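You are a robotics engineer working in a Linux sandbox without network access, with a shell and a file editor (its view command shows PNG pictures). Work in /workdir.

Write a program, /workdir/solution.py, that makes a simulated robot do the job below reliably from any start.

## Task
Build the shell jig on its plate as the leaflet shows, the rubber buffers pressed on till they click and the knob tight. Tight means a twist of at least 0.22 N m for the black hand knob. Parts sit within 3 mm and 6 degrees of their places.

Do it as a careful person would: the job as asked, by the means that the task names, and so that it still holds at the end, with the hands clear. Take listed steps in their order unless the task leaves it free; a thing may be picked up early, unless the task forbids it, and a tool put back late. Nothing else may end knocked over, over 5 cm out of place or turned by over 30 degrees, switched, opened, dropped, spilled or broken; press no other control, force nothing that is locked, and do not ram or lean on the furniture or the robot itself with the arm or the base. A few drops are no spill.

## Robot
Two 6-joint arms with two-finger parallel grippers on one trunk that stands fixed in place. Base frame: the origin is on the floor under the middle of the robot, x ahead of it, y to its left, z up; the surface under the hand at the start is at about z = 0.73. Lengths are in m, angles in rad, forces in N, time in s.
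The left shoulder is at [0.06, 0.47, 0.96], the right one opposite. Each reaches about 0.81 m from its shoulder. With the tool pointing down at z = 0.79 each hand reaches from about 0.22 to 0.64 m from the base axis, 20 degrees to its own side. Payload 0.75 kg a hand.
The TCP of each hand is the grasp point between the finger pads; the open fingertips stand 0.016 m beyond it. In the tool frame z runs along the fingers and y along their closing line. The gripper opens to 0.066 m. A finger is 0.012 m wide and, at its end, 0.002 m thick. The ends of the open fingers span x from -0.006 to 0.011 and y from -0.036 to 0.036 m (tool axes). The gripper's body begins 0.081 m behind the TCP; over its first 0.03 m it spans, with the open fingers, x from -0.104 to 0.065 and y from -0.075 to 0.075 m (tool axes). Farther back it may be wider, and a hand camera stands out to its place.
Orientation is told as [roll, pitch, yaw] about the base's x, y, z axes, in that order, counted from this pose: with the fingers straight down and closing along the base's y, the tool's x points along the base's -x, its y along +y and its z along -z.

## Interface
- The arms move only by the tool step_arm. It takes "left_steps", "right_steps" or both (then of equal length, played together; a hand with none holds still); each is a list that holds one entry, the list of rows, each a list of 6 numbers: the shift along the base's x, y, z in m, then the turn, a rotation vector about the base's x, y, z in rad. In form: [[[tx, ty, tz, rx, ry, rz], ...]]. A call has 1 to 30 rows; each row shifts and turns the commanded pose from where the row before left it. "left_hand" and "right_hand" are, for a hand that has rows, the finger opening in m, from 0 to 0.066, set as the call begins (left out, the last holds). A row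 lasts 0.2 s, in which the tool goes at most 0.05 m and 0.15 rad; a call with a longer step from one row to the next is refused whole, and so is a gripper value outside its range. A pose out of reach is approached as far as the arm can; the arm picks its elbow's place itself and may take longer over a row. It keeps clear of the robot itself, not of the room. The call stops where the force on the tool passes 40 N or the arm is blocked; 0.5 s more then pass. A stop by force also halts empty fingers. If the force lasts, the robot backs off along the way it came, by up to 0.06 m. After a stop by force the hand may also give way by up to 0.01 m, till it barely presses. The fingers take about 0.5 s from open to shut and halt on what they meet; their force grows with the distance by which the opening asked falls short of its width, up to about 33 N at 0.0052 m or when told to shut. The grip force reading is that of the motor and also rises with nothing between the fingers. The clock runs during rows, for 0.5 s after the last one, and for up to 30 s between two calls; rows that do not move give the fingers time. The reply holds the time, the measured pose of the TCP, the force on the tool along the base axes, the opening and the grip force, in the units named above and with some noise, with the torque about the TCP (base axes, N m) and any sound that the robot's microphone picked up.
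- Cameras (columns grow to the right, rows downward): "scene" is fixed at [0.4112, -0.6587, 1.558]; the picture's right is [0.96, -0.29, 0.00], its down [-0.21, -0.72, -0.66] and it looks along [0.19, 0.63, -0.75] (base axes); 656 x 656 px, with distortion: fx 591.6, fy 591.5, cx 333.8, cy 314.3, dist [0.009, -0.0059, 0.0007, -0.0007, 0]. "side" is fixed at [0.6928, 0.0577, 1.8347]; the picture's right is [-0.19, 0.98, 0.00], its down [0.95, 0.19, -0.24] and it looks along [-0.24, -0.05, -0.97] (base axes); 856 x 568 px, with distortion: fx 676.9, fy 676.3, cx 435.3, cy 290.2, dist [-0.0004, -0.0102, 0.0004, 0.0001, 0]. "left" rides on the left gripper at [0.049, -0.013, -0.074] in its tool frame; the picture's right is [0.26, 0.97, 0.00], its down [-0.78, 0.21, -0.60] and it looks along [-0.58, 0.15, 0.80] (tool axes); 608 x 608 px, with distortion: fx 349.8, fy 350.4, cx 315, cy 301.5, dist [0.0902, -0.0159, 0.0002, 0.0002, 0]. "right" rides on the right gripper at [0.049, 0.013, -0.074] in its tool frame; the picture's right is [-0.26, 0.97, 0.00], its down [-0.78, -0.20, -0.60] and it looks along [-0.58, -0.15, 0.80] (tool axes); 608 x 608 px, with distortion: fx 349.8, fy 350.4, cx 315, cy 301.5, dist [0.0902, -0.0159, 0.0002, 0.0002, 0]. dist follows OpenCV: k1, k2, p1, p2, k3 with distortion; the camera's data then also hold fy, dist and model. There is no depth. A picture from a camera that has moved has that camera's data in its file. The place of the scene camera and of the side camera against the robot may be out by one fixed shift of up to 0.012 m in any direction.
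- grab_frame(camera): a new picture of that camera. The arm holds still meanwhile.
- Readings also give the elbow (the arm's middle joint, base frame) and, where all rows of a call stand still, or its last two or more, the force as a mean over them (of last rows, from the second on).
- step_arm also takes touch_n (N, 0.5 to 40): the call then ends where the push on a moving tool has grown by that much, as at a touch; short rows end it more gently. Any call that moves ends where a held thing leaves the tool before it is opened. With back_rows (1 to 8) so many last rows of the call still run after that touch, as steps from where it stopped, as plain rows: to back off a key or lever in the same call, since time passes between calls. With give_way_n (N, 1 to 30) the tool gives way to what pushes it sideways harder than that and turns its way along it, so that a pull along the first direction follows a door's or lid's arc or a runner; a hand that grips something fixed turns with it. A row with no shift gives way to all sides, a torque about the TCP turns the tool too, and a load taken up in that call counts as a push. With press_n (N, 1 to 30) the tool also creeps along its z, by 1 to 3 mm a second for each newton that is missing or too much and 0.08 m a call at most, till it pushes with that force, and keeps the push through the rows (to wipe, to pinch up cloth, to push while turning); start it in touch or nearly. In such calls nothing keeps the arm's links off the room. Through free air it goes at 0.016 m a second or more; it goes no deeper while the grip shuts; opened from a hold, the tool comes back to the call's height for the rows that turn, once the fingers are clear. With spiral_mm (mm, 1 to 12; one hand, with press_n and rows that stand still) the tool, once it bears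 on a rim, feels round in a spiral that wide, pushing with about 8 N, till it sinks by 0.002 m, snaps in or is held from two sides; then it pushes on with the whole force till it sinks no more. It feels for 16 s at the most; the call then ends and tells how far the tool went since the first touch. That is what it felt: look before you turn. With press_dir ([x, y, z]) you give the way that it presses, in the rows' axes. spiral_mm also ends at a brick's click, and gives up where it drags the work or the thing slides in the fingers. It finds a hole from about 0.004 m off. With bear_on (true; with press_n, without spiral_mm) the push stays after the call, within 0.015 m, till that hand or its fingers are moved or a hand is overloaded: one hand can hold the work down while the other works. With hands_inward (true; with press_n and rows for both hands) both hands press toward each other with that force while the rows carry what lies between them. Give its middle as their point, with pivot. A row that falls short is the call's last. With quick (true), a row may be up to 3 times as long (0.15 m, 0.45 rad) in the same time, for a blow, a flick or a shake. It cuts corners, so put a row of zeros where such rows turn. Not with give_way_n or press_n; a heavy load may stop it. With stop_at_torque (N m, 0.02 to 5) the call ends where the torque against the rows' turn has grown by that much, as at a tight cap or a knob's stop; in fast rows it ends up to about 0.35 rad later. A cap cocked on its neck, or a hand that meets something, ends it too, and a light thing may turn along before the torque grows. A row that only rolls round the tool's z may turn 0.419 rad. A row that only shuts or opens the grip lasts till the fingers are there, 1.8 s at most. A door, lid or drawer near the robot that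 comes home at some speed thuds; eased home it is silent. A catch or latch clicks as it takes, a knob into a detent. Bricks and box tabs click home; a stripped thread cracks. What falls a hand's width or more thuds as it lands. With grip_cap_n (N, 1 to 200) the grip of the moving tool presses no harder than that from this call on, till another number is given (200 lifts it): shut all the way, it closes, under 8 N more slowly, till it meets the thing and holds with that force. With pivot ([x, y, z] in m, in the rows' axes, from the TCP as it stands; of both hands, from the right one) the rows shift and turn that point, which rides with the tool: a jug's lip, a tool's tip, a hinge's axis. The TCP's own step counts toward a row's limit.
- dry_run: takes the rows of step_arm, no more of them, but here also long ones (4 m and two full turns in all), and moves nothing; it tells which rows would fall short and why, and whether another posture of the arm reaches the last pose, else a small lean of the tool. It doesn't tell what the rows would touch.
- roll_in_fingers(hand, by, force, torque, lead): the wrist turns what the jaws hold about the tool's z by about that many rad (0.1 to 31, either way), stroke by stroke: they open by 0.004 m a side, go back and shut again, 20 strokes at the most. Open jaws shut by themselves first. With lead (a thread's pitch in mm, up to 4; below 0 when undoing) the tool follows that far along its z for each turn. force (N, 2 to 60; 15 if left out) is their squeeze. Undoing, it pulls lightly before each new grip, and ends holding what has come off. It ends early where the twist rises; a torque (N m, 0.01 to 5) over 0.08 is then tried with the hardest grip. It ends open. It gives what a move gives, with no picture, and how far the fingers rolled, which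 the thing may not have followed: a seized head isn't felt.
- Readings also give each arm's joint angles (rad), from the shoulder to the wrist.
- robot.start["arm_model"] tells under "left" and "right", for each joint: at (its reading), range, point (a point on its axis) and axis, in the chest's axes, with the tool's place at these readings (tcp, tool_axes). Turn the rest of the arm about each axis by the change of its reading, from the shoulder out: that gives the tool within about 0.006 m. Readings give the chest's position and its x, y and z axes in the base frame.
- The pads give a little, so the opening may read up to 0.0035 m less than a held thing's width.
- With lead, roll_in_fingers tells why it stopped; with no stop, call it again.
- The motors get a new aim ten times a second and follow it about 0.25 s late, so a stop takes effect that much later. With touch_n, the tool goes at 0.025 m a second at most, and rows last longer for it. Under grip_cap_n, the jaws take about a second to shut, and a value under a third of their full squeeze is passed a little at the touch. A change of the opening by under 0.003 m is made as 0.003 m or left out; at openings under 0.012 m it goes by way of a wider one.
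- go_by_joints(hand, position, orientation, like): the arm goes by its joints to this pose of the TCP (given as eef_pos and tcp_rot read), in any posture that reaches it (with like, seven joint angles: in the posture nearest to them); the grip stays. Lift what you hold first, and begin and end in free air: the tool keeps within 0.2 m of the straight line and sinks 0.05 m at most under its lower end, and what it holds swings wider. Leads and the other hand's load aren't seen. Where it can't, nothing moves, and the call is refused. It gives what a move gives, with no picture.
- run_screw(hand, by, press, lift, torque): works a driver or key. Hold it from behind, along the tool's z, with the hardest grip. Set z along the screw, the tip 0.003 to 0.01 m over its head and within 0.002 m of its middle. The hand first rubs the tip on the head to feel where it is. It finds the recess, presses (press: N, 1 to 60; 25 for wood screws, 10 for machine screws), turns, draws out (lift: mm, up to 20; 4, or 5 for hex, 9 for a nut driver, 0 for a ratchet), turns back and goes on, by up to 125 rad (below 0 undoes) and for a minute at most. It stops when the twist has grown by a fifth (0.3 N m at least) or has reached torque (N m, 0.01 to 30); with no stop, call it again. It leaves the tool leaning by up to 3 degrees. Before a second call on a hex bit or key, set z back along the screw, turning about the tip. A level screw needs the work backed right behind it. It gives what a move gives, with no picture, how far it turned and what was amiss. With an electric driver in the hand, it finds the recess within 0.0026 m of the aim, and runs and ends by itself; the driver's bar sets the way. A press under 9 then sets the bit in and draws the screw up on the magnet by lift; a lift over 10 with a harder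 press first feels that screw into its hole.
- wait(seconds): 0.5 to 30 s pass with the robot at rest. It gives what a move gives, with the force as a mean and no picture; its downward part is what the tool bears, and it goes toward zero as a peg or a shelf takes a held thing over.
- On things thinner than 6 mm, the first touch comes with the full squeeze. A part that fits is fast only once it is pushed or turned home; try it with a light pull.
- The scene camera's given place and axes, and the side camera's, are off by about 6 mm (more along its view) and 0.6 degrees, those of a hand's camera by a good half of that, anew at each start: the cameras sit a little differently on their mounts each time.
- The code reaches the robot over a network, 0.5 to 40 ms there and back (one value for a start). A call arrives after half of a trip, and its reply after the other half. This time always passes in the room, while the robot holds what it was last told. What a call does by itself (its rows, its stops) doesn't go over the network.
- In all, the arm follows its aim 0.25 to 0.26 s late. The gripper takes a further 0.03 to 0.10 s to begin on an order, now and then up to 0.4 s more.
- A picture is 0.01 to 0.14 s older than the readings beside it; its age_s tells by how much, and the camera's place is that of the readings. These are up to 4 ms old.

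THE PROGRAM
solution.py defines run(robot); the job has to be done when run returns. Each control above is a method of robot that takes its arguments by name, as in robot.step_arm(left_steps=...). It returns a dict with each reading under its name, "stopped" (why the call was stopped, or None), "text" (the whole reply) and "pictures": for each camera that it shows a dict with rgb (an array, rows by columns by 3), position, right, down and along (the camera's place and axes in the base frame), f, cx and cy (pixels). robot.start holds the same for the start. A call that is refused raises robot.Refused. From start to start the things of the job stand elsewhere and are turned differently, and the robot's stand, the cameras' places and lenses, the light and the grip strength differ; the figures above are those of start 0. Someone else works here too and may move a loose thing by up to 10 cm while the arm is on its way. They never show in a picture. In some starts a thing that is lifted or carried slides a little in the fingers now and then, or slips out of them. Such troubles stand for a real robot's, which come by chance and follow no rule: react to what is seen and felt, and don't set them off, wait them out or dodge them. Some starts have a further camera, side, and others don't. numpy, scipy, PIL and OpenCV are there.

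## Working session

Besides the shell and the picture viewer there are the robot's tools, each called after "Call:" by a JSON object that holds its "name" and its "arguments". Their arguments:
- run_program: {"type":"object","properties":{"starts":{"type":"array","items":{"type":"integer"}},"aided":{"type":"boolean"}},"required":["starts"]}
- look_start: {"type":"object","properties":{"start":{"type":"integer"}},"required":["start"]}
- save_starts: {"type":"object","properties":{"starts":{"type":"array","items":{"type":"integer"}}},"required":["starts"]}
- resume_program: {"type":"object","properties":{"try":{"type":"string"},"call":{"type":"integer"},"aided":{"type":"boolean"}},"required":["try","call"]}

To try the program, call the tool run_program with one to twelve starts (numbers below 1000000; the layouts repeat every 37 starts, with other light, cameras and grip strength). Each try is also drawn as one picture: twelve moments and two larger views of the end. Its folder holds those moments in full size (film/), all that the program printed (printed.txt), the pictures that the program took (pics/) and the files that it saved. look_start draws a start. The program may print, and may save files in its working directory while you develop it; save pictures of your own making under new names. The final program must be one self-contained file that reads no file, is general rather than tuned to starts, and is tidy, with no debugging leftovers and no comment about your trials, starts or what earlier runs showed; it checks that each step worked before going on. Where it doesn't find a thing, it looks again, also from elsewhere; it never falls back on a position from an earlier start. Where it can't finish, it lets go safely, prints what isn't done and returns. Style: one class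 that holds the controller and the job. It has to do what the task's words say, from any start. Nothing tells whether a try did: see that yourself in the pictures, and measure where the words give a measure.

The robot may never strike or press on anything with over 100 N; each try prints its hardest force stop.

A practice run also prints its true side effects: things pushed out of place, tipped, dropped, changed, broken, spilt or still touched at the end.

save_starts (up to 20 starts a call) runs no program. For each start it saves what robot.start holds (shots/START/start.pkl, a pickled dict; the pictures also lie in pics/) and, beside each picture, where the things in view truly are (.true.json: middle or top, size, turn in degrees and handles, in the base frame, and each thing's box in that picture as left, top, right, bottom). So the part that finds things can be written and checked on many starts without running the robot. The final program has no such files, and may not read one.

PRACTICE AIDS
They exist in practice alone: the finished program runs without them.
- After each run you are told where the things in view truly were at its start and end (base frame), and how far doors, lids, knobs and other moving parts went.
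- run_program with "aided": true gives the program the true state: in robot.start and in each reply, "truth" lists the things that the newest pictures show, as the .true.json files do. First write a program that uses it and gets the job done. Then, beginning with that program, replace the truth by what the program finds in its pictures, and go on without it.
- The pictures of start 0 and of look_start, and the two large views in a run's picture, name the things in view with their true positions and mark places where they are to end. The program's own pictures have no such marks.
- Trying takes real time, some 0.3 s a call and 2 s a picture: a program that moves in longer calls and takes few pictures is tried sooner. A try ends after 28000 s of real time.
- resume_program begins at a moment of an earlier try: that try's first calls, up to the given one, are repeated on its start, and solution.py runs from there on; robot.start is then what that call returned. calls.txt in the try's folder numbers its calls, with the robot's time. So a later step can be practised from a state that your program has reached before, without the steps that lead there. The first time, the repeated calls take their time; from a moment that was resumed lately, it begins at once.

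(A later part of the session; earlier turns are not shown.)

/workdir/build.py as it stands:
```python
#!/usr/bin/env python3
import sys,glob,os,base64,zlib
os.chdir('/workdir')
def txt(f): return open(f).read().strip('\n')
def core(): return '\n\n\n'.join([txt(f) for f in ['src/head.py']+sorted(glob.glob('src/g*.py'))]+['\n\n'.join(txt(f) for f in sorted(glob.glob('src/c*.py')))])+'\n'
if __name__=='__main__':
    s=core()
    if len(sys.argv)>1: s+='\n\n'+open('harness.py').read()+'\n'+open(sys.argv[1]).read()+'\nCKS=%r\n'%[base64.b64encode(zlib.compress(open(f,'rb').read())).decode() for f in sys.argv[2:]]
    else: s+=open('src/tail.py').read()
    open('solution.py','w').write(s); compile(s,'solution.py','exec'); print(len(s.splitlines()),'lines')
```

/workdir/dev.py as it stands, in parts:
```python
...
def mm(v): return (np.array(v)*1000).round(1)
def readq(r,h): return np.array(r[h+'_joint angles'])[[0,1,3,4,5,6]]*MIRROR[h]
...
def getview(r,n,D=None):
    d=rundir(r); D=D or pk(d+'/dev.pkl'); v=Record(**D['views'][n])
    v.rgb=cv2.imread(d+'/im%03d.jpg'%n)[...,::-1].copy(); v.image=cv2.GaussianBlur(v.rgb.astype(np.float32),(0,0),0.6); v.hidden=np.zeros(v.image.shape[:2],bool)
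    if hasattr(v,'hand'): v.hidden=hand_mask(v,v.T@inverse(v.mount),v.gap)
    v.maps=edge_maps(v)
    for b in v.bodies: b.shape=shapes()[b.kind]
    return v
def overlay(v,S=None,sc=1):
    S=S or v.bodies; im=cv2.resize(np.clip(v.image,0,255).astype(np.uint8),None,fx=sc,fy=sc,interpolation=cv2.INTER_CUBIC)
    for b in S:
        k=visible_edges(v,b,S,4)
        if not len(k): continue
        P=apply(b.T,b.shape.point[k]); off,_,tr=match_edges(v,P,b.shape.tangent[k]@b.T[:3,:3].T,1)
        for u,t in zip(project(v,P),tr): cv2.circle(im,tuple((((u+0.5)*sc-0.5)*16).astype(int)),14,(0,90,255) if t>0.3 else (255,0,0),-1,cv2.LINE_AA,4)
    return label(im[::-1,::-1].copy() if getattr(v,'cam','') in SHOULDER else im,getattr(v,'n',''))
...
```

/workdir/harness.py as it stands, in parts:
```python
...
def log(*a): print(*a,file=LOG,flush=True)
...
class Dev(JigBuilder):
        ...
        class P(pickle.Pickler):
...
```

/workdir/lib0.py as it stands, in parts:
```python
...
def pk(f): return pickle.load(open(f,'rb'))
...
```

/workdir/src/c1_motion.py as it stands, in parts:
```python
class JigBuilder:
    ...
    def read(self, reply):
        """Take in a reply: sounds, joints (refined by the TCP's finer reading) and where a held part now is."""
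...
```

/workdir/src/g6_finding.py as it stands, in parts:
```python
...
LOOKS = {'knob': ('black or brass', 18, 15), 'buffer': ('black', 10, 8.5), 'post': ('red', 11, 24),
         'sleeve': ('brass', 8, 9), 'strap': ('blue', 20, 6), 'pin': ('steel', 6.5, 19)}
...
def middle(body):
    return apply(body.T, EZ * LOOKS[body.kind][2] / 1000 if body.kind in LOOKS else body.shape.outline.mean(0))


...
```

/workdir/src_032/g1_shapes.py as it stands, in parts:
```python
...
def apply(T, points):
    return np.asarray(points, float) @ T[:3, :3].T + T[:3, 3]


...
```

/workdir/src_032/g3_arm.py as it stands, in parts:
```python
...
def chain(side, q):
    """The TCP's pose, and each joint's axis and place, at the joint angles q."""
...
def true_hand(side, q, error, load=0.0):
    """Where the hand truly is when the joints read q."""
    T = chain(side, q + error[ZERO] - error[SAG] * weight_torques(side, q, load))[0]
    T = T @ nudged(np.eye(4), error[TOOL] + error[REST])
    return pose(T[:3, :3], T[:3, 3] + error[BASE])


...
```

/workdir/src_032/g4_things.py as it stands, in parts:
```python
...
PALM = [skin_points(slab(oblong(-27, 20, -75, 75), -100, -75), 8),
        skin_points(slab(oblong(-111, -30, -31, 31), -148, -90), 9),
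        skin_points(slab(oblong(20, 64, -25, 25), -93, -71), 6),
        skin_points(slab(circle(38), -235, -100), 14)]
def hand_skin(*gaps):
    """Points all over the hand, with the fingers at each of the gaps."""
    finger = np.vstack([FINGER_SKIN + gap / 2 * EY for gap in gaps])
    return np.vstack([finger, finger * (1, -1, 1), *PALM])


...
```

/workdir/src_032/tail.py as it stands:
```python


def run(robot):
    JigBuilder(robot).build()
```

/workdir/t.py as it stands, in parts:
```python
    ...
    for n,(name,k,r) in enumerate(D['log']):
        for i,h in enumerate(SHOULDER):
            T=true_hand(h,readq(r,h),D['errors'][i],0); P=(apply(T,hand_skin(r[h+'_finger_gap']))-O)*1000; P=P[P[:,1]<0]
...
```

```bash
cd /workdir && sed -i "s/        for i,h in enumerate(SHOULDER):/        for i,h in enumerate(SHOULDER if 'left_joint angles' in r else ()):/; s/0.42\*(P/0.566*(P/" t.py && timeout 550 python3 t.py
```

```text
2 [174.8 -49.9 -12. ] [ 265.3 -465.4  -12. ] [0.2711602  0.15442526] 29.66143730690065
27 [199.4 -32.4 -12. ] [ 166.1 -448.2  -12. ] [0.26379737 0.14866292] 29.403418516381876
runs/029_start149 1 (114, 51, 'right', [136.0, -60.0, 27.0])
runs/029_start150 2 (124, 506, 'right', [146.0, -155.0, 27.0])
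runs/029_start157 9 (139, 457, 'right', [175.0, -533.0, 52.0])
runs/029_start159 11 (155, 573, 'right', [159.0, -369.0, -5.0])
runs/029_start162 14 (69, 667, 'right', [111.0, -139.0, 62.0])
runs/029_start172 24 (157, 49, 'left', [164.0, -1.0, 1.0])
runs/029_start178 30 (172, 50, 'left', [177.0, -3.0, -2.0])
runs/029_start183 35 (103, 258, 'right', [104.0, -429.0, -9.0])
runs/030_start187 2 (132, 50, 'left', [144.0, -5.0, 9.0])
runs/030_start190 5 (117, 51, 'right', [138.0, -174.0, 25.0])
runs/030_start195 10 (113, 436, 'right', [153.0, -466.0, 58.0])
runs/030_start199 14 (98, 204, 'right', [174.0, -352.0, 123.0])
runs/030_start202 17 (130, 164, 'right', [165.0, -480.0, 49.0])
runs/030_start209 24 (185, 415, 'right', [237.0, -147.0, 81.0])
runs/030_start212 27 (30, 116, 'right', [175.0, -513.0, 244.0])
runs/030_start216 31 (62, 206, 'right', [78.0, -339.0, 16.0])
runs/031_start185 0 (70, 557, 'right', [150.0, -226.0, 130.0])
runs/031_start198 13 (64, 288, 'right', [141.0, -291.0, 123.0])
runs/031_start200 15 (116, 290, 'right', [165.0, -475.0, 75.0])
runs/031_start210 25 (57, 191, 'right', [94.0, -464.0, 53.0])
runs/031_start214 29 (71, 365, 'right', [146.0, -209.0, 120.0])
runs/031_start218 33 (162, 348, 'right', [210.0, -445.0, 74.0])
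runs/031_start246 24 (139, 55, 'left', [146.0, -19.0, 1.0])
runs/031_start249 27 (134, 451, 'right', [145.0, -226.0, 9.0])
runs/032_start262 3 (134, 484, 'right', [145.0, -210.0, 7.0])
runs/032_start263 4 (150, 537, 'right', [181.0, -556.0, 44.0])
runs/032_start266 7 (68, 387, 'right', [89.0, -421.0, 25.0])
runs/032_start277 18 (124, 229, 'right', [136.0, -216.0, 9.0])
runs/032_start282 23 (110, 179, 'right', [165.0, -445.0, 85.0])
runs/032_start287 28 (104, 230, 'right', [142.0, -342.0, 55.0])
runs/032_start291 32 (133, 50, 'left', [156.0, -34.0, 28.0])
runs/032_start295 36 (129, 179, 'right', [198.0, -340.0, 109.0])
```

```bash
cd /workdir && python3 lint.py | grep -v "'self'"; cat e6.py; ./build.py e6.py && rm -rf src_034 && cp -r src src_034
```

```text
no doc: ['__init__']
2087 lines
def main(b): b.build()
2205 lines
```

Call:
{"name": "run_program", "arguments": {"starts": [267,280,285,302,308,312,315,318]}}

```text
start 267: the program ran to its end; ended at 1784 s after 682 calls; force stops 0; side effects: none; picture: runs/034_start267/film.png
truly, at the start (base frame, m): long rib middle [0.51, 0.418, 0.812], turned 0.0 degrees; long rib middle [0.51, 0.375, 0.812], turned 0.0 degrees; low cross rib middle [0.51, 0.332, 0.8], turned 0.0 degrees; tall cross rib middle [0.51, 0.289, 0.809], turned 0.0 degrees; low cross rib middle [0.51, 0.246, 0.8], turned 0.0 degrees; stop post middle [0.646, -0.373, 0.762], turned -76.0 degrees; heel pin middle [0.637, -0.207, 0.761], turned -172.0 degrees; brass sleeve middle [0.361, -0.027, 0.751], turned -63.0 degrees; clamp strap middle [0.374, -0.299, 0.748], turned -69.0 degrees; rubber buffer middle [0.386, -0.111, 0.75], turned -127.0 degrees; rubber buffer middle [0.52, -0.295, 0.75], turned 75.0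 degrees; rubber buffer middle [0.495, -0.334, 0.75], turned -25.0 degrees; rubber buffer middle [0.377, 0.013, 0.75], turned -118.0 degrees; rubber buffer middle [0.381, -0.155, 0.75], turned -134.0 degrees; rubber buffer middle [0.552, -0.408, 0.738], turned 40.0 degrees; black hand knob middle [0.46, -0.227, 0.754], turned -3.0 degrees
truly, at the end (base frame, m): long rib middle [0.496, 0.03, 0.817], turned -90.0 degrees; long rib middle [0.544, 0.03, 0.817], turned -90.0 degrees; low cross rib middle [0.52, 0.093, 0.815], turned 0.0 degrees; tall cross rib middle [0.52, 0.03, 0.824], turned 0.0 degrees; low cross rib middle [0.52, -0.032, 0.815], turned 0.0 degrees; stop post middle [0.52, 0.178, 0.767], turned 1.0 degrees; heel pin middle [0.52, -0.156, 0.766], turned -141.0 degrees; brass sleeve middle [0.521, -0.128, 0.766], turned -73.0 degrees; clamp strap middle [0.521, -0.131, 0.781], turned -90.0 degrees; rubber buffer middle [0.464, -0.032, 0.838], turned -137.0 degrees; rubber buffer middle [0.576, 0.093, 0.838], turned -160.0 degrees; rubber buffer middle [0.576, 0.03, 0.861], turned 93.0 degrees; rubber buffer middle [0.464, 0.092, 0.838], turned -80.0 degrees; rubber buffer middle [0.464, 0.029, 0.861], turned -70.0 degrees; rubber buffer middle [0.576, -0.032, 0.838], turned 116.0 degrees; black hand knob middle [0.52, -0.128, 0.799], turned 53.0 degrees
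The jig is built and its knob is tight.
real 3622 s, of it robot 2891 s, calls 682, pictures 105, sim 1784 s MB 364

start 280: the program ran to its end; ended at 1759 s after 702 calls; force stops 1, the hardest at 40 N; side effects: none; picture: runs/034_start280/film.png
truly, at the start (base frame, m): long rib middle [0.51, 0.418, 0.812], turned 0.0 degrees; long rib middle [0.51, 0.375, 0.812], turned 0.0 degrees; low cross rib middle [0.51, 0.332, 0.8], turned 0.0 degrees; tall cross rib middle [0.51, 0.289, 0.809], turned 0.0 degrees; low cross rib middle [0.51, 0.246, 0.8], turned 0.0 degrees; stop post middle [0.453, -0.292, 0.762], turned 158.0 degrees; heel pin middle [0.56, -0.343, 0.761], turned -39.0 degrees; brass sleeve middle [0.596, -0.217, 0.751], turned 166.0 degrees; clamp strap middle [0.387, -0.2, 0.748], turned 97.0 degrees; rubber buffer middle [0.342, -0.101, 0.75], turned 22.0 degrees; rubber buffer middle [0.486, -0.352, 0.75], turned -122.0 degrees; rubber buffer middle [0.401, -0.331, 0.75], turned -167.0 degrees; rubber buffer middle [0.352, -0.279, 0.75], turned 123.0 degrees; rubber buffer middle [0.634, -0.37, 0.75], turned 85.0 degrees; rubber buffer middle [0.442, -0.367, 0.75], turned -40.0 degrees; black hand knob middle [0.387, -0.126, 0.754], turned -1.0 degrees
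truly, at the end (base frame, m): long rib middle [0.496, 0.03, 0.817], turned -90.0 degrees; long rib middle [0.544, 0.03, 0.817], turned -90.0 degrees; low cross rib middle [0.519, 0.092, 0.815], turned 1.0 degrees; tall cross rib middle [0.52, 0.03, 0.824], turned 0.0 degrees; low cross rib middle [0.52, -0.032, 0.815], turned 0.0 degrees; stop post middle [0.521, 0.178, 0.767], turned -145.0 degrees; heel pin middle [0.519, -0.156, 0.766], turned -1.0 degrees; brass sleeve middle [0.519, -0.128, 0.766], turned -145.0 degrees; clamp strap middle [0.519, -0.131, 0.781], turned -89.0 degrees; rubber buffer middle [0.464, -0.032, 0.838], turned 84.0 degrees; rubber buffer middle [0.463, 0.091, 0.838], turned 150.0 degrees; rubber buffer middle [0.575, 0.092, 0.838], turned 74.0 degrees; rubber buffer middle [0.576, 0.03, 0.861], turned -57.0 degrees; rubber buffer middle [0.576, -0.033, 0.838], turned 41.0 degrees; rubber buffer middle [0.464, 0.03, 0.861], turned -153.0 degrees; black hand knob middle [0.519, -0.128, 0.799], turned 56.0 degrees
Trouble: the left arm was stopped: stopped in row 6 (left hand): the force on the tool passed its limit at 40 N (the readings are from after the stop); the commanded pose is now the measured one
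The jig is built and its knob is tight.
real 3523 s, of it robot 2895 s, calls 702, pictures 101, sim 1759 s MB 361

start 285: the program ran to its end; ended at 1763 s after 674 calls; force stops 0; side effects: none; picture: runs/034_start285/film.png
truly, at the start (base frame, m): long rib middle [0.51, 0.418, 0.812], turned 0.0 degrees; long rib middle [0.51, 0.375, 0.812], turned 0.0 degrees; low cross rib middle [0.51, 0.332, 0.8], turned 0.0 degrees; tall cross rib middle [0.51, 0.289, 0.809], turned 0.0 degrees; low cross rib middle [0.51, 0.246, 0.8], turned 0.0 degrees; stop post middle [0.388, -0.119, 0.762], turned 168.0 degrees; heel pin middle [0.589, -0.344, 0.761], turned -126.0 degrees; brass sleeve middle [0.463, -0.316, 0.751], turned 26.0 degrees; clamp strap middle [0.375, -0.323, 0.748], turned -27.0 degrees; rubber buffer middle [0.551, -0.307, 0.75], turned 106.0 degrees; rubber buffer middle [0.532, -0.347, 0.75], turned 99.0 degrees; rubber buffer middle [0.614, -0.2, 0.75], turned 19.0 degrees; rubber buffer middle [0.473, -0.423, 0.74], turned 9.0 degrees; rubber buffer middle [0.371, -0.267, 0.75], turned -4.0 degrees; rubber buffer middle [0.35, -0.181, 0.75], turned 51.0 degrees; black hand knob middle [0.365, -0.064, 0.754], turned 108.0 degrees
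truly, at the end (base frame, m): long rib middle [0.496, 0.03, 0.817], turned -90.0 degrees; long rib middle [0.544, 0.03, 0.817], turned 90.0 degrees; low cross rib middle [0.52, 0.092, 0.815], turned -1.0 degrees; tall cross rib middle [0.52, 0.03, 0.824], turned -1.0 degrees; low cross rib middle [0.52, -0.032, 0.815], turned 0.0 degrees; stop post middle [0.52, 0.178, 0.767], turned 149.0 degrees; heel pin middle [0.519, -0.156, 0.766], turned -88.0 degrees; brass sleeve middle [0.52, -0.128, 0.766], turned -73.0 degrees; clamp strap middle [0.519, -0.132, 0.781], turned -91.0 degrees; rubber buffer middle [0.464, 0.093, 0.838], turned 54.0 degrees; rubber buffer middle [0.464, 0.031, 0.861], turned 23.0 degrees; rubber buffer middle [0.576, -0.032, 0.838], turned -56.0 degrees; rubber buffer middle [0.576, 0.03, 0.861], turned -145.0 degrees; rubber buffer middle [0.464, -0.031, 0.838], turned 166.0 degrees; rubber buffer middle [0.576, 0.092, 0.838], turned -62.0 degrees; black hand knob middle [0.52, -0.128, 0.799], turned -147.0 degrees
The jig is built and its knob is tight.
real 3502 s, of it robot 2815 s, calls 674, pictures 104, sim 1763 s MB 367

start 302: the program ran to its end; ended at 1691 s after 654 calls; force stops 0; side effects: none; picture: runs/034_start302/film.png
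truly, at the start (base frame, m): long rib middle [0.51, 0.418, 0.812], turned 0.0 degrees; long rib middle [0.51, 0.375, 0.812], turned 0.0 degrees; low cross rib middle [0.51, 0.332, 0.8], turned 0.0 degrees; tall cross rib middle [0.51, 0.289, 0.809], turned 0.0 degrees; low cross rib middle [0.51, 0.246, 0.8], turned 0.0 degrees; stop post middle [0.35, -0.166, 0.762], turned -108.0 degrees; heel pin middle [0.627, -0.369, 0.761], turned -58.0 degrees; brass sleeve middle [0.373, 0.034, 0.751], turned 18.0 degrees; clamp strap middle [0.482, -0.349, 0.748], turned -155.0 degrees; rubber buffer middle [0.362, -0.104, 0.75], turned 44.0 degrees; rubber buffer middle [0.344, -0.304, 0.75], turned -160.0 degrees; rubber buffer middle [0.559, -0.374, 0.75], turned -30.0 degrees; rubber buffer middle [0.386, -0.225, 0.75], turned 58.0 degrees; rubber buffer middle [0.386, -0.37, 0.75], turned 172.0 degrees; rubber buffer middle [0.441, -0.225, 0.75], turned 58.0 degrees; black hand knob middle [0.49, -0.271, 0.754], turned -91.0 degrees
truly, at the end (base frame, m): long rib middle [0.495, 0.03, 0.817], turned -90.0 degrees; long rib middle [0.543, 0.03, 0.817], turned -90.0 degrees; low cross rib middle [0.519, 0.092, 0.815], turned 0.0 degrees; tall cross rib middle [0.519, 0.03, 0.824], turned 0.0 degrees; low cross rib middle [0.519, -0.032, 0.815], turned 0.0 degrees; stop post middle [0.52, 0.178, 0.767], turned -128.0 degrees; heel pin middle [0.519, -0.156, 0.766], turned -17.0 degrees; brass sleeve middle [0.519, -0.128, 0.766], turned 0.0 degrees; clamp strap middle [0.519, -0.132, 0.781], turned -90.0 degrees; rubber buffer middle [0.463, -0.032, 0.838], turned 52.0 degrees; rubber buffer middle [0.575, -0.032, 0.838], turned 57.0 degrees; rubber buffer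 middle [0.575, 0.092, 0.838], turned 130.0 degrees; rubber buffer middle [0.463, 0.092, 0.838], turned -51.0 degrees; rubber buffer middle [0.575, 0.029, 0.861], turned -69.0 degrees; rubber buffer middle [0.463, 0.03, 0.861], turned -52.0 degrees; black hand knob middle [0.519, -0.128, 0.799], turned -11.0 degrees
Trouble: the buffer is no longer where it was
The jig is built and its knob is tight.
real 3464 s, of it robot 2810 s, calls 654, pictures 96, sim 1691 s MB 362

start 308: the program ran to its end; ended at 1611 s after 629 calls; force stops 0; side effects: none; picture: runs/034_start308/film.png
truly, at the start (base frame, m): long rib middle [0.51, 0.418, 0.812], turned 0.0 degrees; long rib middle [0.51, 0.375, 0.812], turned 0.0 degrees; low cross rib middle [0.51, 0.332, 0.8], turned 0.0 degrees; tall cross rib middle [0.51, 0.289, 0.809], turned 0.0 degrees; low cross rib middle [0.51, 0.246, 0.8], turned 0.0 degrees; stop post middle [0.528, -0.244, 0.762], turned 38.0 degrees; heel pin middle [0.593, -0.382, 0.749], turned -113.0 degrees; brass sleeve middle [0.393, -0.322, 0.751], turned -23.0 degrees; clamp strap middle [0.444, -0.386, 0.745], turned -130.0 degrees; rubber buffer middle [0.565, -0.225, 0.75], turned -90.0 degrees; rubber buffer middle [0.389, -0.274, 0.75], turned -169.0 degrees; rubber buffer middle [0.371, -0.373, 0.75], turned 12.0 degrees; rubber buffer middle [0.374, -0.132, 0.75], turned 102.0 degrees; rubber buffer middle [0.432, -0.267, 0.75], turned 25.0 degrees; rubber buffer middle [0.569, -0.309, 0.75], turned 49.0 degrees; black hand knob middle [0.531, -0.388, 0.743], turned 2.0 degrees
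truly, at the end (base frame, m): long rib middle [0.496, 0.031, 0.817], turned -90.0 degrees; long rib middle [0.544, 0.031, 0.817], turned -90.0 degrees; low cross rib middle [0.52, 0.093, 0.815], turned 0.0 degrees; tall cross rib middle [0.52, 0.031, 0.824], turned -1.0 degrees; low cross rib middle [0.52, -0.031, 0.815], turned 1.0 degrees; stop post middle [0.521, 0.178, 0.767], turned 100.0 degrees; heel pin middle [0.52, -0.156, 0.766], turned -84.0 degrees; brass sleeve middle [0.52, -0.127, 0.766], turned -117.0 degrees; clamp strap middle [0.52, -0.132, 0.781], turned -90.0 degrees; rubber buffer middle [0.464, -0.032, 0.838], turned -99.0 degrees; rubber buffer middle [0.464, 0.031, 0.861], turned 62.0 degrees; rubber buffer middle [0.576, 0.093, 0.838], turned -45.0 degrees; rubber buffer middle [0.576, -0.031, 0.838], turned -36.0 degrees; rubber buffer middle [0.464, 0.092, 0.838], turned -84.0 degrees; rubber buffer middle [0.576, 0.03, 0.861], turned 98.0 degrees; black hand knob middle [0.52, -0.128, 0.799], turned -160.0 degrees
The jig is built and its knob is tight.
real 3197 s, of it robot 2567 s, calls 629, pictures 96, sim 1611 s MB 360

start 312: the program ran to its end; ended at 1877 s after 722 calls; force stops 0; side effects: none; picture: runs/034_start312/film.png
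truly, at the start (base frame, m): long rib middle [0.51, 0.418, 0.812], turned 0.0 degrees; long rib middle [0.51, 0.375, 0.812], turned 0.0 degrees; low cross rib middle [0.51, 0.332, 0.8], turned 0.0 degrees; tall cross rib middle [0.51, 0.289, 0.809], turned 0.0 degrees; low cross rib middle [0.51, 0.246, 0.8], turned 0.0 degrees; stop post middle [0.407, -0.199, 0.762], turned 61.0 degrees; heel pin middle [0.597, -0.368, 0.761], turned 39.0 degrees; brass sleeve middle [0.321, -0.025, 0.738], turned 88.0 degrees; clamp strap middle [0.38, -0.273, 0.748], turned -90.0 degrees; rubber buffer middle [0.311, -0.193, 0.738], turned 24.0 degrees; rubber buffer middle [0.456, -0.421, 0.74], turned -8.0 degrees; rubber buffer middle [0.568, -0.266, 0.75], turned 3.0 degrees; rubber buffer middle [0.644, -0.077, 0.75], turned -168.0 degrees; rubber buffer middle [0.55, -0.234, 0.75], turned 60.0 degrees; rubber buffer middle [0.38, -0.142, 0.75], turned -85.0 degrees; black hand knob middle [0.514, -0.34, 0.754], turned -169.0 degrees
truly, at the end (base frame, m): long rib middle [0.495, 0.029, 0.817], turned -90.0 degrees; long rib middle [0.543, 0.03, 0.817], turned -90.0 degrees; low cross rib middle [0.519, 0.092, 0.815], turned 1.0 degrees; tall cross rib middle [0.519, 0.03, 0.824], turned 1.0 degrees; low cross rib middle [0.52, -0.032, 0.815], turned 0.0 degrees; stop post middle [0.52, 0.178, 0.767], turned 131.0 degrees; heel pin middle [0.52, -0.156, 0.766], turned 78.0 degrees; brass sleeve middle [0.52, -0.128, 0.766], turned 22.0 degrees; clamp strap middle [0.52, -0.132, 0.781], turned -91.0 degrees; rubber buffer middle [0.575, 0.03, 0.861], turned -106.0 degrees; rubber buffer middle [0.576, -0.032, 0.838], turned -155.0 degrees; rubber buffer middle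 [0.463, 0.091, 0.838], turned -81.0 degrees; rubber buffer middle [0.575, 0.093, 0.838], turned -128.0 degrees; rubber buffer middle [0.463, 0.029, 0.861], turned 94.0 degrees; rubber buffer middle [0.464, -0.032, 0.838], turned -10.0 degrees; black hand knob middle [0.52, -0.128, 0.799], turned -91.0 degrees
Trouble: the buffer is no longer where it was
The jig is built and its knob is tight.
real 3811 s, of it robot 3032 s, calls 722, pictures 109, sim 1877 s MB 360

start 315: the program ran to its end; ended at 1586 s after 590 calls; force stops 0; side effects: none; picture: runs/034_start315/film.png
truly, at the start (base frame, m): long rib middle [0.41, 0.518, 0.812], turned 0.0 degrees; long rib middle [0.41, 0.475, 0.812], turned 0.0 degrees; low cross rib middle [0.41, 0.432, 0.8], turned 0.0 degrees; tall cross rib middle [0.41, 0.389, 0.809], turned 0.0 degrees; low cross rib middle [0.41, 0.346, 0.8], turned 0.0 degrees; stop post middle [0.412, -0.12, 0.762], turned 27.0 degrees; heel pin middle [0.304, -0.115, 0.761], turned -172.0 degrees; brass sleeve middle [0.34, -0.232, 0.751], turned 42.0 degrees; clamp strap middle [0.28, -0.173, 0.748], turned -90.0 degrees; rubber buffer middle [0.372, -0.109, 0.75], turned 165.0 degrees; rubber buffer middle [0.372, -0.288, 0.738], turned 136.0 degrees; rubber buffer middle [0.464, -0.256, 0.75], turned -139.0 degrees; rubber buffer middle [0.267, -0.036, 0.75], turned -142.0 degrees; rubber buffer middle [0.32, -0.272, 0.75], turned 7.0 degrees; rubber buffer middle [0.506, -0.261, 0.75], turned 37.0 degrees; black hand knob middle [0.401, -0.223, 0.754], turned 47.0 degrees
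truly, at the end (base frame, m): long rib middle [0.396, 0.13, 0.817], turned -90.0 degrees; long rib middle [0.444, 0.13, 0.817], turned -90.0 degrees; low cross rib middle [0.42, 0.191, 0.815], turned 0.0 degrees; tall cross rib middle [0.42, 0.129, 0.824], turned 0.0 degrees; low cross rib middle [0.42, 0.068, 0.815], turned -180.0 degrees; stop post middle [0.42, 0.278, 0.767], turned -84.0 degrees; heel pin middle [0.42, -0.056, 0.766], turned -177.0 degrees; clamp strap middle [0.419, -0.032, 0.781], turned -90.0 degrees; rubber buffer middle [0.364, 0.068, 0.838], turned -146.0 degrees; rubber buffer middle [0.476, 0.13, 0.861], turned -29.0 degrees; rubber buffer middle [0.364, 0.191, 0.838], turned -40.0 degrees; rubber buffer middle [0.476, 0.068, 0.838], turned -71.0 degrees; rubber buffer middle [0.476, 0.192, 0.838], turned 91.0 degrees; rubber buffer middle [0.364, 0.129, 0.861], turned -38.0 degrees; black hand knob middle [0.42, -0.028, 0.799], turned 170.0 degrees
The jig is built and its knob is tight.
real 3185 s, of it robot 2552 s, calls 590, pictures 88, sim 1586 s MB 375

start 318: the program ran to its end; ended at 1670 s after 622 calls; force stops 1, the hardest at 40 N; side effects: none; picture: runs/034_start318/film.png
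truly, at the start (base frame, m): long rib middle [0.41, 0.468, 0.812], turned 0.0 degrees; long rib middle [0.41, 0.425, 0.812], turned 0.0 degrees; low cross rib middle [0.41, 0.382, 0.8], turned 0.0 degrees; tall cross rib middle [0.41, 0.339, 0.809], turned 0.0 degrees; low cross rib middle [0.41, 0.296, 0.8], turned 0.0 degrees; stop post middle [0.433, -0.37, 0.74], turned 179.0 degrees; heel pin middle [0.326, -0.236, 0.761], turned -20.0 degrees; brass sleeve middle [0.428, -0.219, 0.751], turned -117.0 degrees; clamp strap middle [0.258, -0.173, 0.748], turned 98.0 degrees; rubber buffer middle [0.288, 0.081, 0.75], turned -136.0 degrees; rubber buffer middle [0.351, -0.156, 0.75], turned -28.0 degrees; rubber buffer middle [0.369, -0.349, 0.738], turned -170.0 degrees; rubber buffer middle [0.361, -0.22, 0.75], turned -126.0 degrees; rubber buffer middle [0.254, -0.023, 0.75], turned 20.0 degrees; rubber buffer middle [0.393, -0.161, 0.75], turned -120.0 degrees; black hand knob middle [0.284, -0.3, 0.754], turned -156.0 degrees
truly, at the end (base frame, m): long rib middle [0.396, 0.08, 0.817], turned -90.0 degrees; long rib middle [0.444, 0.08, 0.817], turned -90.0 degrees; low cross rib middle [0.42, 0.142, 0.815], turned 179.0 degrees; tall cross rib middle [0.42, 0.08, 0.824], turned -1.0 degrees; low cross rib middle [0.42, 0.018, 0.815], turned 179.0 degrees; stop post middle [0.42, 0.228, 0.767], turned -26.0 degrees; heel pin middle [0.42, -0.106, 0.766], turned -29.0 degrees; brass sleeve middle [0.419, -0.078, 0.766], turned -120.0 degrees; clamp strap middle [0.419, -0.082, 0.781], turned -90.0 degrees; rubber buffer middle [0.476, 0.079, 0.861], turned -102.0 degrees; rubber buffer middle [0.476, 0.141, 0.838], turned 56.0 degrees; rubber buffer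 middle [0.364, 0.142, 0.838], turned 93.0 degrees; rubber buffer middle [0.364, 0.08, 0.861], turned 40.0 degrees; rubber buffer middle [0.476, 0.017, 0.838], turned 125.0 degrees; rubber buffer middle [0.364, 0.019, 0.838], turned -154.0 degrees; black hand knob middle [0.42, -0.078, 0.799], turned -50.0 degrees
Trouble: the right arm was stopped: stopped in row 8 (right hand): the force on the tool passed its limit at 40 N (the readings are from after the stop); the commanded pose is now the measured one
The jig is built and its knob is tight.
real 3441 s, of it robot 2702 s, calls 622, pictures 92, sim 1670 s MB 362
```

```bash
cd /workdir; for s in 280 318; do echo "=== $s"; grep -B16 -A22 STOPPED runs/034_start$s/log.txt | cut -c1-200; done
```

```text
=== 280
[309 1713s]     push 2.5 moved [5.7 1.8 0.3 -0.1 0.0 -0.1] F [-11.0, 8.6, 7.3] gap 0.0168
[309 1713s]   lower to 0.0 False calls 3 off [-4.1 -16.5 -2.0 4.0 0.2 2.7]
[311 1719s] look left im 59 score 0.70 corr [0.2 -0.5 0.4 -0.2 0.2 -0.1]
[311 1720s]   held 0.57 grip [-3.5 112.4 2.5 0.1 0.3 0.9] buffer [64.7 62.7 123.3] tilt 8 
[311 1720s]   peg moved [0.0 0.1 -0.1]
[313 1730s]   arrive 2 to [-1.3 0.7 2.6 0.4 0.5 0.1]
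[315 1740s]   lower to 0.0 True calls 1 off [-12.5 107.6 -13.2 1.0 -0.1 -1.2]
[320 1753s] look left im 60 score 0.72 corr [0.0 -0.3 0.3 0.0 0.3 -0.1]
[320 1753s]   follow True [-90.7 118.7 0.7 0.3 0.3 2.0] buffer [58.0 62.9 98.7] tilt 9 
[320 1753s]   sits False [0.5 4.0 149.9]
[323 1761s] look left im 61 score 0.68 corr [0.7 -0.3 -0.3 -0.2 0.4 -0.0]
[323 1761s]   follow True [-3.0 1.3 0.0 0.0 -0.1 0.0] buffer [58.0 62.8 98.7] tilt 9 
[325 1765s]   arrive 1 to [7.3 -2.9 -10.2 -0.6 0.3 -0.1]
[327 1775s]     push 3 moved [9.7 3.6 -8.9 0.3 0.8 -1.9] F [-1.6, 0.6, 9.4] gap 0.0
[328 1782s]     push 7 moved [13.8 -3.4 -5.0 0.8 0.6 -1.0] F [10.0, -6.6, 20.4] gap 0.0
[329 1789s]     push 10 moved [14.8 -7.6 -9.0 -0.2 0.4 -0.1] F [8.0, -5.7, 28.1] gap 0.0
   STOPPED 330 stopped in row 6 (left hand): the force on the tool passed its limit at 40 N (the readings are from after the stop); the commanded pose is now the measured one
[331 1800s] !!! TROUBLE the left arm was stopped: stopped in row 6 (left hand): the force on the tool passed its limit at 40 N (the readings are from after the stop); the commanded pose is now the mea
[336 1815s] recovered
[336 1815s] === PLACE 7 buffer
[339 1825s] look left im 62 score 0.68 corr [-0.4 -0.3 -0.3 -0.1 0.1 0.2]
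[339 1828s]   follow True [71.5 -116.9 -10.6 -0.7 0.0 -1.6] buffer [56.4 62.2 97.2] tilt 1 
[339 1828s]   sits False [0.4 2.4 23.1]
[342 1845s] look left im 63 score 0.65 corr [1.0 -0.4 0.4 0.0 -0.4 0.3]
[342 1846s]   follow True [1.2 2.9 -0.0 -0.0 -0.5 -0.1] buffer [56.4 61.8 97.1] tilt 1 
[344 1850s]   arrive 1 to [1.0 -1.8 -0.8 0.3 0.1 0.6]
[346 1861s]     push 3 moved [5.2 -2.9 -6.5 0.1 -0.1 -0.8] F [-4.7, 2.3, 11.9] gap 0.0
   SOUND 347 heard: snap
[347 1868s]     push 7 moved [8.9 -4.2 -4.2 -0.3 0.7 -1.0] F [-6.4, 2.5, 17.4] gap 0.0
[350 1879s] CHECKPOINT p7
[350 1879s] === PLACE 8 buffer
[354 1896s] look right im 64 score 0.55 corr [2.7 -0.0 0.7 -0.6 -0.4 0.4]
[354 1900s] examine True buffer [-178.0 -131.8 8.3] tilt 0 rests True 
[354 1910s] PLAN 5s buffer [-178.0 -131.8 8.3] tilt 0 
     take right cost 2.5 pad [0.0 0.0 8.5] rel 21 lean 21 skew 0 cam under open 32 q [ 1.05  0.74  1.54 -0.41  1.    2.03] 
     put  right cost 2.4 pad [0.0 0.0 8.5] rel 21 lean 21 skew -1 cam under open 32 q [ 0.88  0.78  1.12 -0.23  0.95  0.67] at [-55.3 -62.8 86.1] tilt 1
[357 1930s] look right im 65 score 0.52 corr [-0.4 1.7 -1.0 -0.6 -0.5 0.1]
[357 1930s]   follow True [-0.3 -0.5 1.0 -0.1 0.3 -0.3] buffer [-178.1 -131.5 8.1] tilt 0 
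[360 1937s]   arrive 3 to [3.3 -0.1 -3.4 0.3 -0.8 0.0]
=== 318
[229 1383s]   arrive 1 to [2.4 -1.6 -3.6 -0.3 -0.1 0.4]
[231 1391s] picked buffer gap 0.0166
[233 1406s] look right im 48 score 0.84 corr [-1.0 -0.2 1.9 0.5 -0.8 -0.5]
[233 1407s]   held 0.58 grip [0.6 -8.9 -0.3 -1.0 -0.0 -0.2] buffer [-17.5 -372.3 28.2] tilt 90 
[234 1415s]   arrive 1 to [-0.5 -3.1 -4.2 0.5 -0.5 -0.2]
[236 1425s]     push 1.0 moved [0.0 -0.3 -0.1 0.1 0.0 0.0] F [-1.7, -0.6, 7.6] gap 0.0166
[237 1431s]     push 2 moved [-0.1 0.0 -0.1 -0.0 0.0 -0.1] F [-2.0, -0.1, 9.6] gap 0.0166
[237 1431s]   lower to -1.0 False calls 3 off [0.6 -2.0 -3.3 1.4 -0.3 1.0]
[241 1445s] look right im 49 score 0.81 corr [-0.3 -0.5 0.9 0.2 0.3 -0.2]
[241 1445s]   follow True [0.8 0.8 6.1 -1.2 -1.9 -0.3] buffer [-20.1 -372.2 9.7] tilt 90 
[241 1467s] PLAN 21s buffer [-20.1 -372.2 9.7] tilt 90 
     take right cost 3.8 pad [0.0 0.0 10.0] rel 36 lean 54 skew -0 cam under open 32 q [ 0.92  0.71  1.98 -1.13  1.08  2.58] 
     put  right cost 2.3 pad [0.0 0.0 10.0] rel 36 lean 36 skew 0 cam over open 32 q [0.9  0.74 1.66 0.99 0.69 1.25] at [-140.0 -80.0 0.0] tilt 0
[244 1502s] look right im 50 score 0.64 corr [0.4 2.4 1.5 0.1 0.4 -0.6]
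[244 1503s]   follow True [0.6 0.7 -24.0 -0.5 -0.7 0.2] buffer [-20.5 -372.7 9.9] tilt 90 
[248 1537s]   arrive 4 to [-1.4 1.7 6.3 0.1 0.8 0.6]
   STOPPED 251 stopped in row 8 (right hand): the force on the tool passed its limit at 40 N (the readings are from after the stop); the commanded pose is now the measured one
[252 1564s] picked buffer gap 0.0315
[252 1564s] !!! TROUBLE the right arm was stopped: stopped in row 8 (right hand): the force on the tool passed its limit at 40 N (the readings are from after the stop); the commanded pose is now the m
[254 1570s] recovered
[254 1570s] === PLACE 7 buffer
[258 1587s] look right im 51 score 0.64 corr [-0.1 -0.9 -0.9 -1.0 -0.1 0.3]
[258 1590s] examine True buffer [-69.2 -236.4 8.5] tilt 0 rests True 
[258 1632s] PLAN 39s buffer [-69.2 -236.4 8.5] tilt 0 
     take right cost 1.2 pad [0.0 0.0 8.5] rel 6 lean 6 skew -0 cam under open 32 q [ 0.81  0.56  1.85  0.01  0.64 -0.  ] 
     put  right cost 1.0 pad [0.0 0.0 8.5] rel 6 lean 6 skew 0 cam under open 32 q [1.12 0.78 1.39 0.01 0.87 0.05] at [-140.0 -80.0 0.0] tilt 0
[261 1657s] look right im 52 score 0.72 corr [0.2 0.6 -2.7 -0.4 -0.2 0.2]
[261 1657s]   follow True [0.2 -0.3 -0.1 0.3 -0.1 0.0] buffer [-69.0 -236.5 8.5] tilt 0 
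[262 1659s]   arrive 1 to [1.1 -0.9 1.9 0.2 -0.4 0.2]
[263 1661s]   arrive 1 to [-1.7 2.2 0.7 -0.2 -0.7 0.1]
[265 1669s] picked buffer gap 0.0164
[267 1679s] look right im 53 score 0.74 corr [0.2 0.6 -0.8 -0.8 0.2 0.3]
[267 1679s]   held 0.70 grip [-2.3 -6.1 0.1 -0.3 -0.2 -0.6] buffer [-142.9 -79.6 30.3] tilt 0 
[268 1684s]   arrive 1 to [-0.9 -2.2 3.0 0.4 -0.5 0.6]
[270 1692s]     push 1.0 moved [0.7 -0.6 1.9 0.1 -0.0 -0.1] F [3.3, 4.7, 6.6] gap 0.0164
[271 1698s]     push 2 moved [0.6 0.8 0.7 0.0 -0.1 -0.0] F [-0.4, -1.9, 9.7] gap 0.0164
[271 1698s]   lower to -1.0 False calls 3 off [6.6 -4.8 5.8 1.3 0.6 1.3]
[275 1708s] look right im 54 score 0.69 corr [1.7 0.4 -0.6 -0.3 0.1 0.2]
[275 1709s]   follow True [0.2 -0.3 -0.1 -0.4 0.6 -0.1] buffer [-138.9 -78.1 8.4] tilt 0 
```

```bash
cd /workdir && cat > t.py <<'EOF'
from dev import *
d='/workdir/runs/034_start318'; D=pk(d+'/dev.pkl')
O=np.array([0.42,0.08,0.742])
for n in range(242,255):
    name,k,r=D['log'][n]
    if 'right_eef_pos' in r:
        T=true_hand('right',readq(r,'right'),D['errors'][1],0); P=apply(T,hand_skin(r['right_finger_gap']))-O
        low=P[np.argsort(P[:,2])[:1]]
        palm=apply(T,np.vstack(PALM))-O
        print(n+1,name,len(k.get('right_steps',[[]])[0]),mm(T[:3,3]-O),readq(r,'right').round(2),r['right_contact_force'],r['right_moment'],'low',mm(low[0]),'palm low',mm(palm[palm[:,2].argmin()]),r['stopped'] and 'STOP')
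        if r['stopped']: print(r['text']); print(np.array(k['right_steps'][0]))
v=getview(d,50,D); cv2.imwrite('v/a.png',overlay(v)[...,::-1])
print([ (b.kind,mm(middle(b)-O).tolist()) for b in v.bodies if b.kind in LOOKS])
EOF
python3 t.py
```

```text
243 step_arm 3 [ -50.2 -343.2   39.3] [ 1.    0.65  1.98 -1.04  1.13  2.55] [-4.7, -6.7, 5.0] [-0.28, -0.06, -0.23] low [ -55.4 -362.6   24. ] palm low [-133.8 -292.7   29.8] None
245 step_arm 7 [ -42.2 -352.8   32.4] [ 0.97  0.68  1.97 -1.06  1.14  2.55] [-1.8, 0.1, 9.2] [-0.26, 0.14, -0.27] low [ -22.8 -347.8   17. ] palm low [ -93.2 -269.7   21.4] None
246 step_arm 8 [ -39.2 -353.    31.7] [ 0.96  0.68  1.97 -1.06  1.12  2.55] [0.9, 1.2, 8.2] [-0.24, 0.11, -0.21] low [ -45.  -372.3   16.4] palm low [-121.1 -299.8   22.3] None
247 step_arm 8 [ -39.8 -348.9   31.9] [ 0.97  0.68  1.96 -1.07  1.13  2.55] [-0.3, 2.9, 12.3] [-0.28, 0.23, -0.26] low [ -20.3 -343.5   16.7] palm low [ -91.4 -266.    21.9] None
248 step_arm 8 [ -40.5 -351.5   30.8] [ 0.96  0.68  1.97 -1.06  1.12  2.55] [0.6, 3.5, 9.8] [-0.26, 0.24, -0.27] low [ -21.1 -346.2   15.5] palm low [ -91.5 -268.2   21. ] None
249 step_arm 7 [ -32.6 -353.6   26.4] [ 0.95  0.7   1.97 -1.1   1.1   2.55] [-12.2, -2.7, 27.1] [-0.16, 1.05, -0.31] low [ -13.1 -347.7   11. ] palm low [ -86.1 -272.    15.9] None
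250 step_arm 7 [ -33.2 -352.6   25.8] [ 0.95  0.7   1.97 -1.1   1.1   2.54] [-14.2, -2.4, 31.6] [-0.21, 1.25, -0.36] low [ -13.8 -346.5   10.2] palm low [ -87.4 -271.5   15.4] None
251 step_arm 8 [ -34.  -351.5   26.2] [ 0.95  0.7   1.97 -1.1   1.11  2.53] [1.0, 1.5, 2.6] [0.22, 0.48, 0.07] low [ -15.  -345.7   10.6] palm low [ -88.5 -270.6   15.3] STOP
time_s: 767.6
left_eef_pos: [0.3143, 0.4471, 1.0385]
left_tcp_rot: [0.033, -0.002, 0.053]
left_contact_force: [-0.2, 0.4, -0.1]
left_moment: [0.02, 0.04, 0.0]
left_finger_gap: 0.0319
left_gripper_force: 0.0
left_joint angles: [0.115, -0.335, 0.0, 1.99, -0.033, 1.494, 0.171]
left_elbow: [0.0181, 0.4751, 1.263]
right_eef_pos: [0.3895, -0.2815, 0.7684]
right_tcp_rot: [-0.112, -0.946, -0.673]
right_contact_force: [1.0, 1.5, 2.6]
right_moment: [0.22, 0.48, 0.07]
right_finger_gap: 0.0317
right_gripper_force: 0.8
right_joint angles: [0.953, 0.698, 0.0, 1.967, -1.101, 1.108, 2.534]
right_elbow: [0.198, -0.2758, 1.151]
right joints allow a turn about the tool's z of: [0.349, -5.585]
chest position: [-0.0002, -0.0001, 0.9603]
chest axes: [[1.0, 0.0, 0.0001], [0.0, 1.0, -0.0001], [-0.0001, 0.0001, 1.0]]
stops so far: 1, the hardest at 40 N
stopped in row 8 (right hand): the force on the tool passed its limit at 40 N (the readings are from after the stop); the commanded pose is now the measured one
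[[-0.0069  0.0138  0.0227  0.0048 -0.0215  0.0304]
 [-0.0016 -0.0007  0.0004  0.0076 -0.0056 -0.015 ]
 [-0.0017 -0.0008  0.0005  0.0075 -0.0057 -0.015 ]
 [-0.      0.     -0.      0.     -0.      0.    ]
 [ 0.0055 -0.0095 -0.0207 -0.012   0.0291 -0.0087]
 [ 0.0026 -0.0027 -0.0028 -0.003   0.0025 -0.0001]
 [ 0.0026 -0.0028 -0.0027 -0.0029  0.0025 -0.0002]
 [ 0.      0.      0.      0.      0.      0.    ]]
252 go_by_joints 0 [ -34.  -351.5   26.2] [ 0.95  0.7   1.97 -1.1   1.11  2.53] [1.9, 1.2, -2.7] [0.19, 0.12, 0.2] low [ -15.  -345.8   10.6] palm low [ -88.7 -270.7   15.3] None
253 go_by_joints 0 [ -34.  -351.5   26.2] [ 0.95  0.7   1.97 -1.1   1.11  2.53] [1.5, 0.7, -3.2] [0.07, 0.05, 0.19] low [ -15.  -345.8   10.6] palm low [ -88.7 -270.7   15.3] None
254 go_by_joints 0 [ -34.  -351.5   26.2] [ 0.95  0.7   1.97 -1.1   1.11  2.53] [0.9, 0.6, -3.0] [0.1, 0.02, 0.19] low [ -15.  -345.8   10.6] palm low [ -88.7 -270.7   15.3] None
255 step_arm 30 [ -91.  -240.6   99.3] [ 0.83  0.39  1.81  0.02  0.95 -0.03] [1.1, 0.5, -6.4] [-0.31, 0.15, 0.03] low [-108.2 -233.6   82.3] palm low [-150.8 -269.   170.3] None
[('strap', [-165.4, -251.8, 5.5]), ('buffer', [-71.9, -233.8, 8.5]), ('buffer', [-30.2, -238.5, 8.5]), ('buffer', [52.8, -58.2, 95.5]), ('buffer', [52.0, 3.3, 118.2]), ('sleeve', [5.4, -296.5, 8.8]), ('buffer', [-61.5, -297.8, 8.5]), ('knob', [-136.4, -378.2, 14.8]), ('pin', [-96.3, -314.0, 18.8]), ('post', [11.3, -451.5, -2.1]), ('buffer', [-22.7, -369.8, 9.9])]
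```

View /workdir/v/a.png

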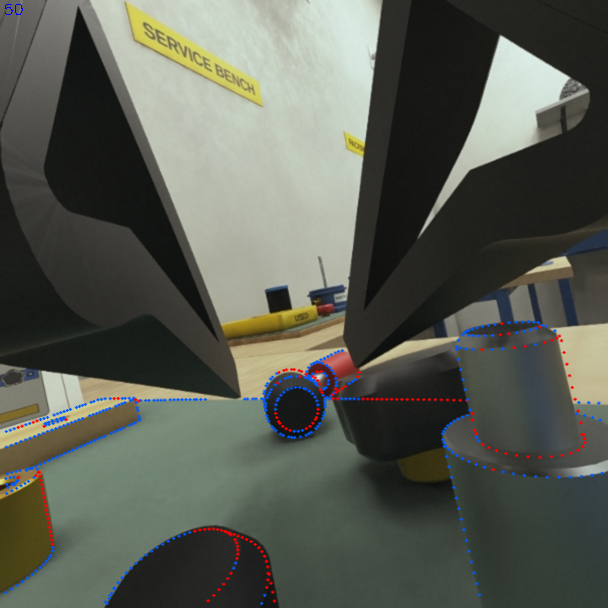

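```bash
cd /workdir && cat > t.py <<'EOF'
from dev import *
rows=[]
for d in sorted(glob.glob('runs/03[24]_start*')):
    D=pk(d+'/dev.pkl'); L=open(d+'/log.txt').read()
    import re
    spans=[(int(m.group(1))-int(m.group(2)),int(m.group(1))) for m in re.finditer(r'\[(\d+) \d+s\]   arrive (\d+)',L)]
    for v in D['drives']:
        a,b=chain(v.side,v.q)[0],chain(v.side,v.goal)[0]
        miss=np.linalg.norm((a-b)[:3,3])*1000
        rows.append((miss,any(s<v.n<=e for s,e in spans),d[5:],v.n,v.rows,v.k,v.F))
A=np.array([r[0] for r in rows if r[1]]); print(len(A),np.percentile(A,[50,90,99,99.9,100]))
for r in sorted(rows,key=lambda r:-r[0])[:40]: print(round(r[0],1),*r[1:])
d='/workdir/runs/034_start318'; D=pk(d+'/dev.pkl')
cv2.imwrite('v/a.png',np.hstack([overlay(getview(d,n,D)) for n in (47,49,51)])[...,::-1])
EOF
python3 t.py
```

```text
1735 [1.15971271 2.33168972 4.15805966 6.20394421 6.8195867 ]
20.8 False 034_start312 124 7 {} [-6.3, 2.4, 15.7]
17.7 False 034_start312 163 6 {} [-19.4, 24.8, 19.8]
12.5 False 034_start318 250 6 {} [-14.2, -2.4, 31.6]
11.9 False 034_start318 249 6 {} [-12.2, -2.7, 27.1]
9.8 False 034_start302 248 23 {'pause': 2} [16.2, -16.2, 1.2]
9.4 False 032_start277 208 7 {} [17.4, 15.5, -3.8]
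8.2 False 032_start287 497 3 {} [-15.7, -10.0, 17.0]
7.9 False 032_start262 62 3 {} [-4.6, 4.6, 5.9]
7.7 False 034_start308 298 11 {'pause': 2} [20.0, -14.5, 1.7]
7.6 False 034_start302 205 7 {} [-2.6, -2.8, -5.1]
7.5 False 034_start267 96 3 {} [-1.3, 2.6, 8.2]
7.2 False 032_start262 457 6 {} [5.0, -7.5, -7.1]
7.1 False 032_start263 309 30 {'pause': 2} [5.4, -5.6, 4.0]
6.9 False 032_start282 605 27 {'pause': 2} [5.3, 6.5, 2.5]
6.9 False 032_start282 617 6 {} [3.5, 2.5, -6.1]
6.8 False 032_start262 143 12 {} [-8.4, 16.9, 6.0]
6.8 True 032_start266 57 7 {} [23.3, -16.1, -2.3]
6.8 False 032_start277 148 12 {} [-12.4, 18.0, 7.3]
6.7 False 032_start266 71 6 {} [18.5, -12.4, -4.4]
6.6 False 032_start277 325 6 {} [22.7, -14.6, -1.0]
6.6 True 034_start285 251 8 {} [14.3, -13.8, -2.2]
6.5 False 032_start277 67 2 {} [4.8, -1.2, 9.8]
6.5 False 034_start280 679 5 {} [-12.0, -9.4, 0.5]
6.3 False 034_start302 551 5 {} [-9.6, -7.9, -5.1]
6.2 False 034_start302 556 5 {} [20.8, 14.5, -6.3]
6.2 False 034_start302 552 5 {} [-8.7, -5.8, -5.4]
6.2 False 034_start302 410 7 {} [-2.5, -1.2, 7.3]
6.2 False 034_start280 214 3 {} [5.4, 4.3, -6.3]
6.2 False 034_start312 266 3 {} [-13.6, -7.8, 16.7]
6.1 False 032_start266 289 6 {} [19.6, -15.3, -1.2]
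6.1 True 034_start285 210 6 {} [16.1, 12.4, -1.3]
6.0 False 032_start262 193 6 {} [20.9, 1.6, -5.1]
6.0 False 034_start280 318 7 {} [1.9, -1.1, -6.2]
6.0 True 032_start262 414 6 {} [3.4, 7.1, 2.4]
6.0 False 034_start312 74 38 {'pause': 2} [-16.3, 11.1, -1.1]
6.0 False 034_start285 400 7 {} [-8.8, -16.0, 6.0]
6.0 False 032_start262 327 4 {} [-13.2, 8.2, -1.8]
6.0 False 034_start302 83 6 {} [-0.8, 0.9, 7.1]
5.9 False 034_start302 411 2 {} [-4.8, -8.4, 8.7]
5.9 False 032_start295 196 4 {} [10.5, 14.0, -2.0]
```

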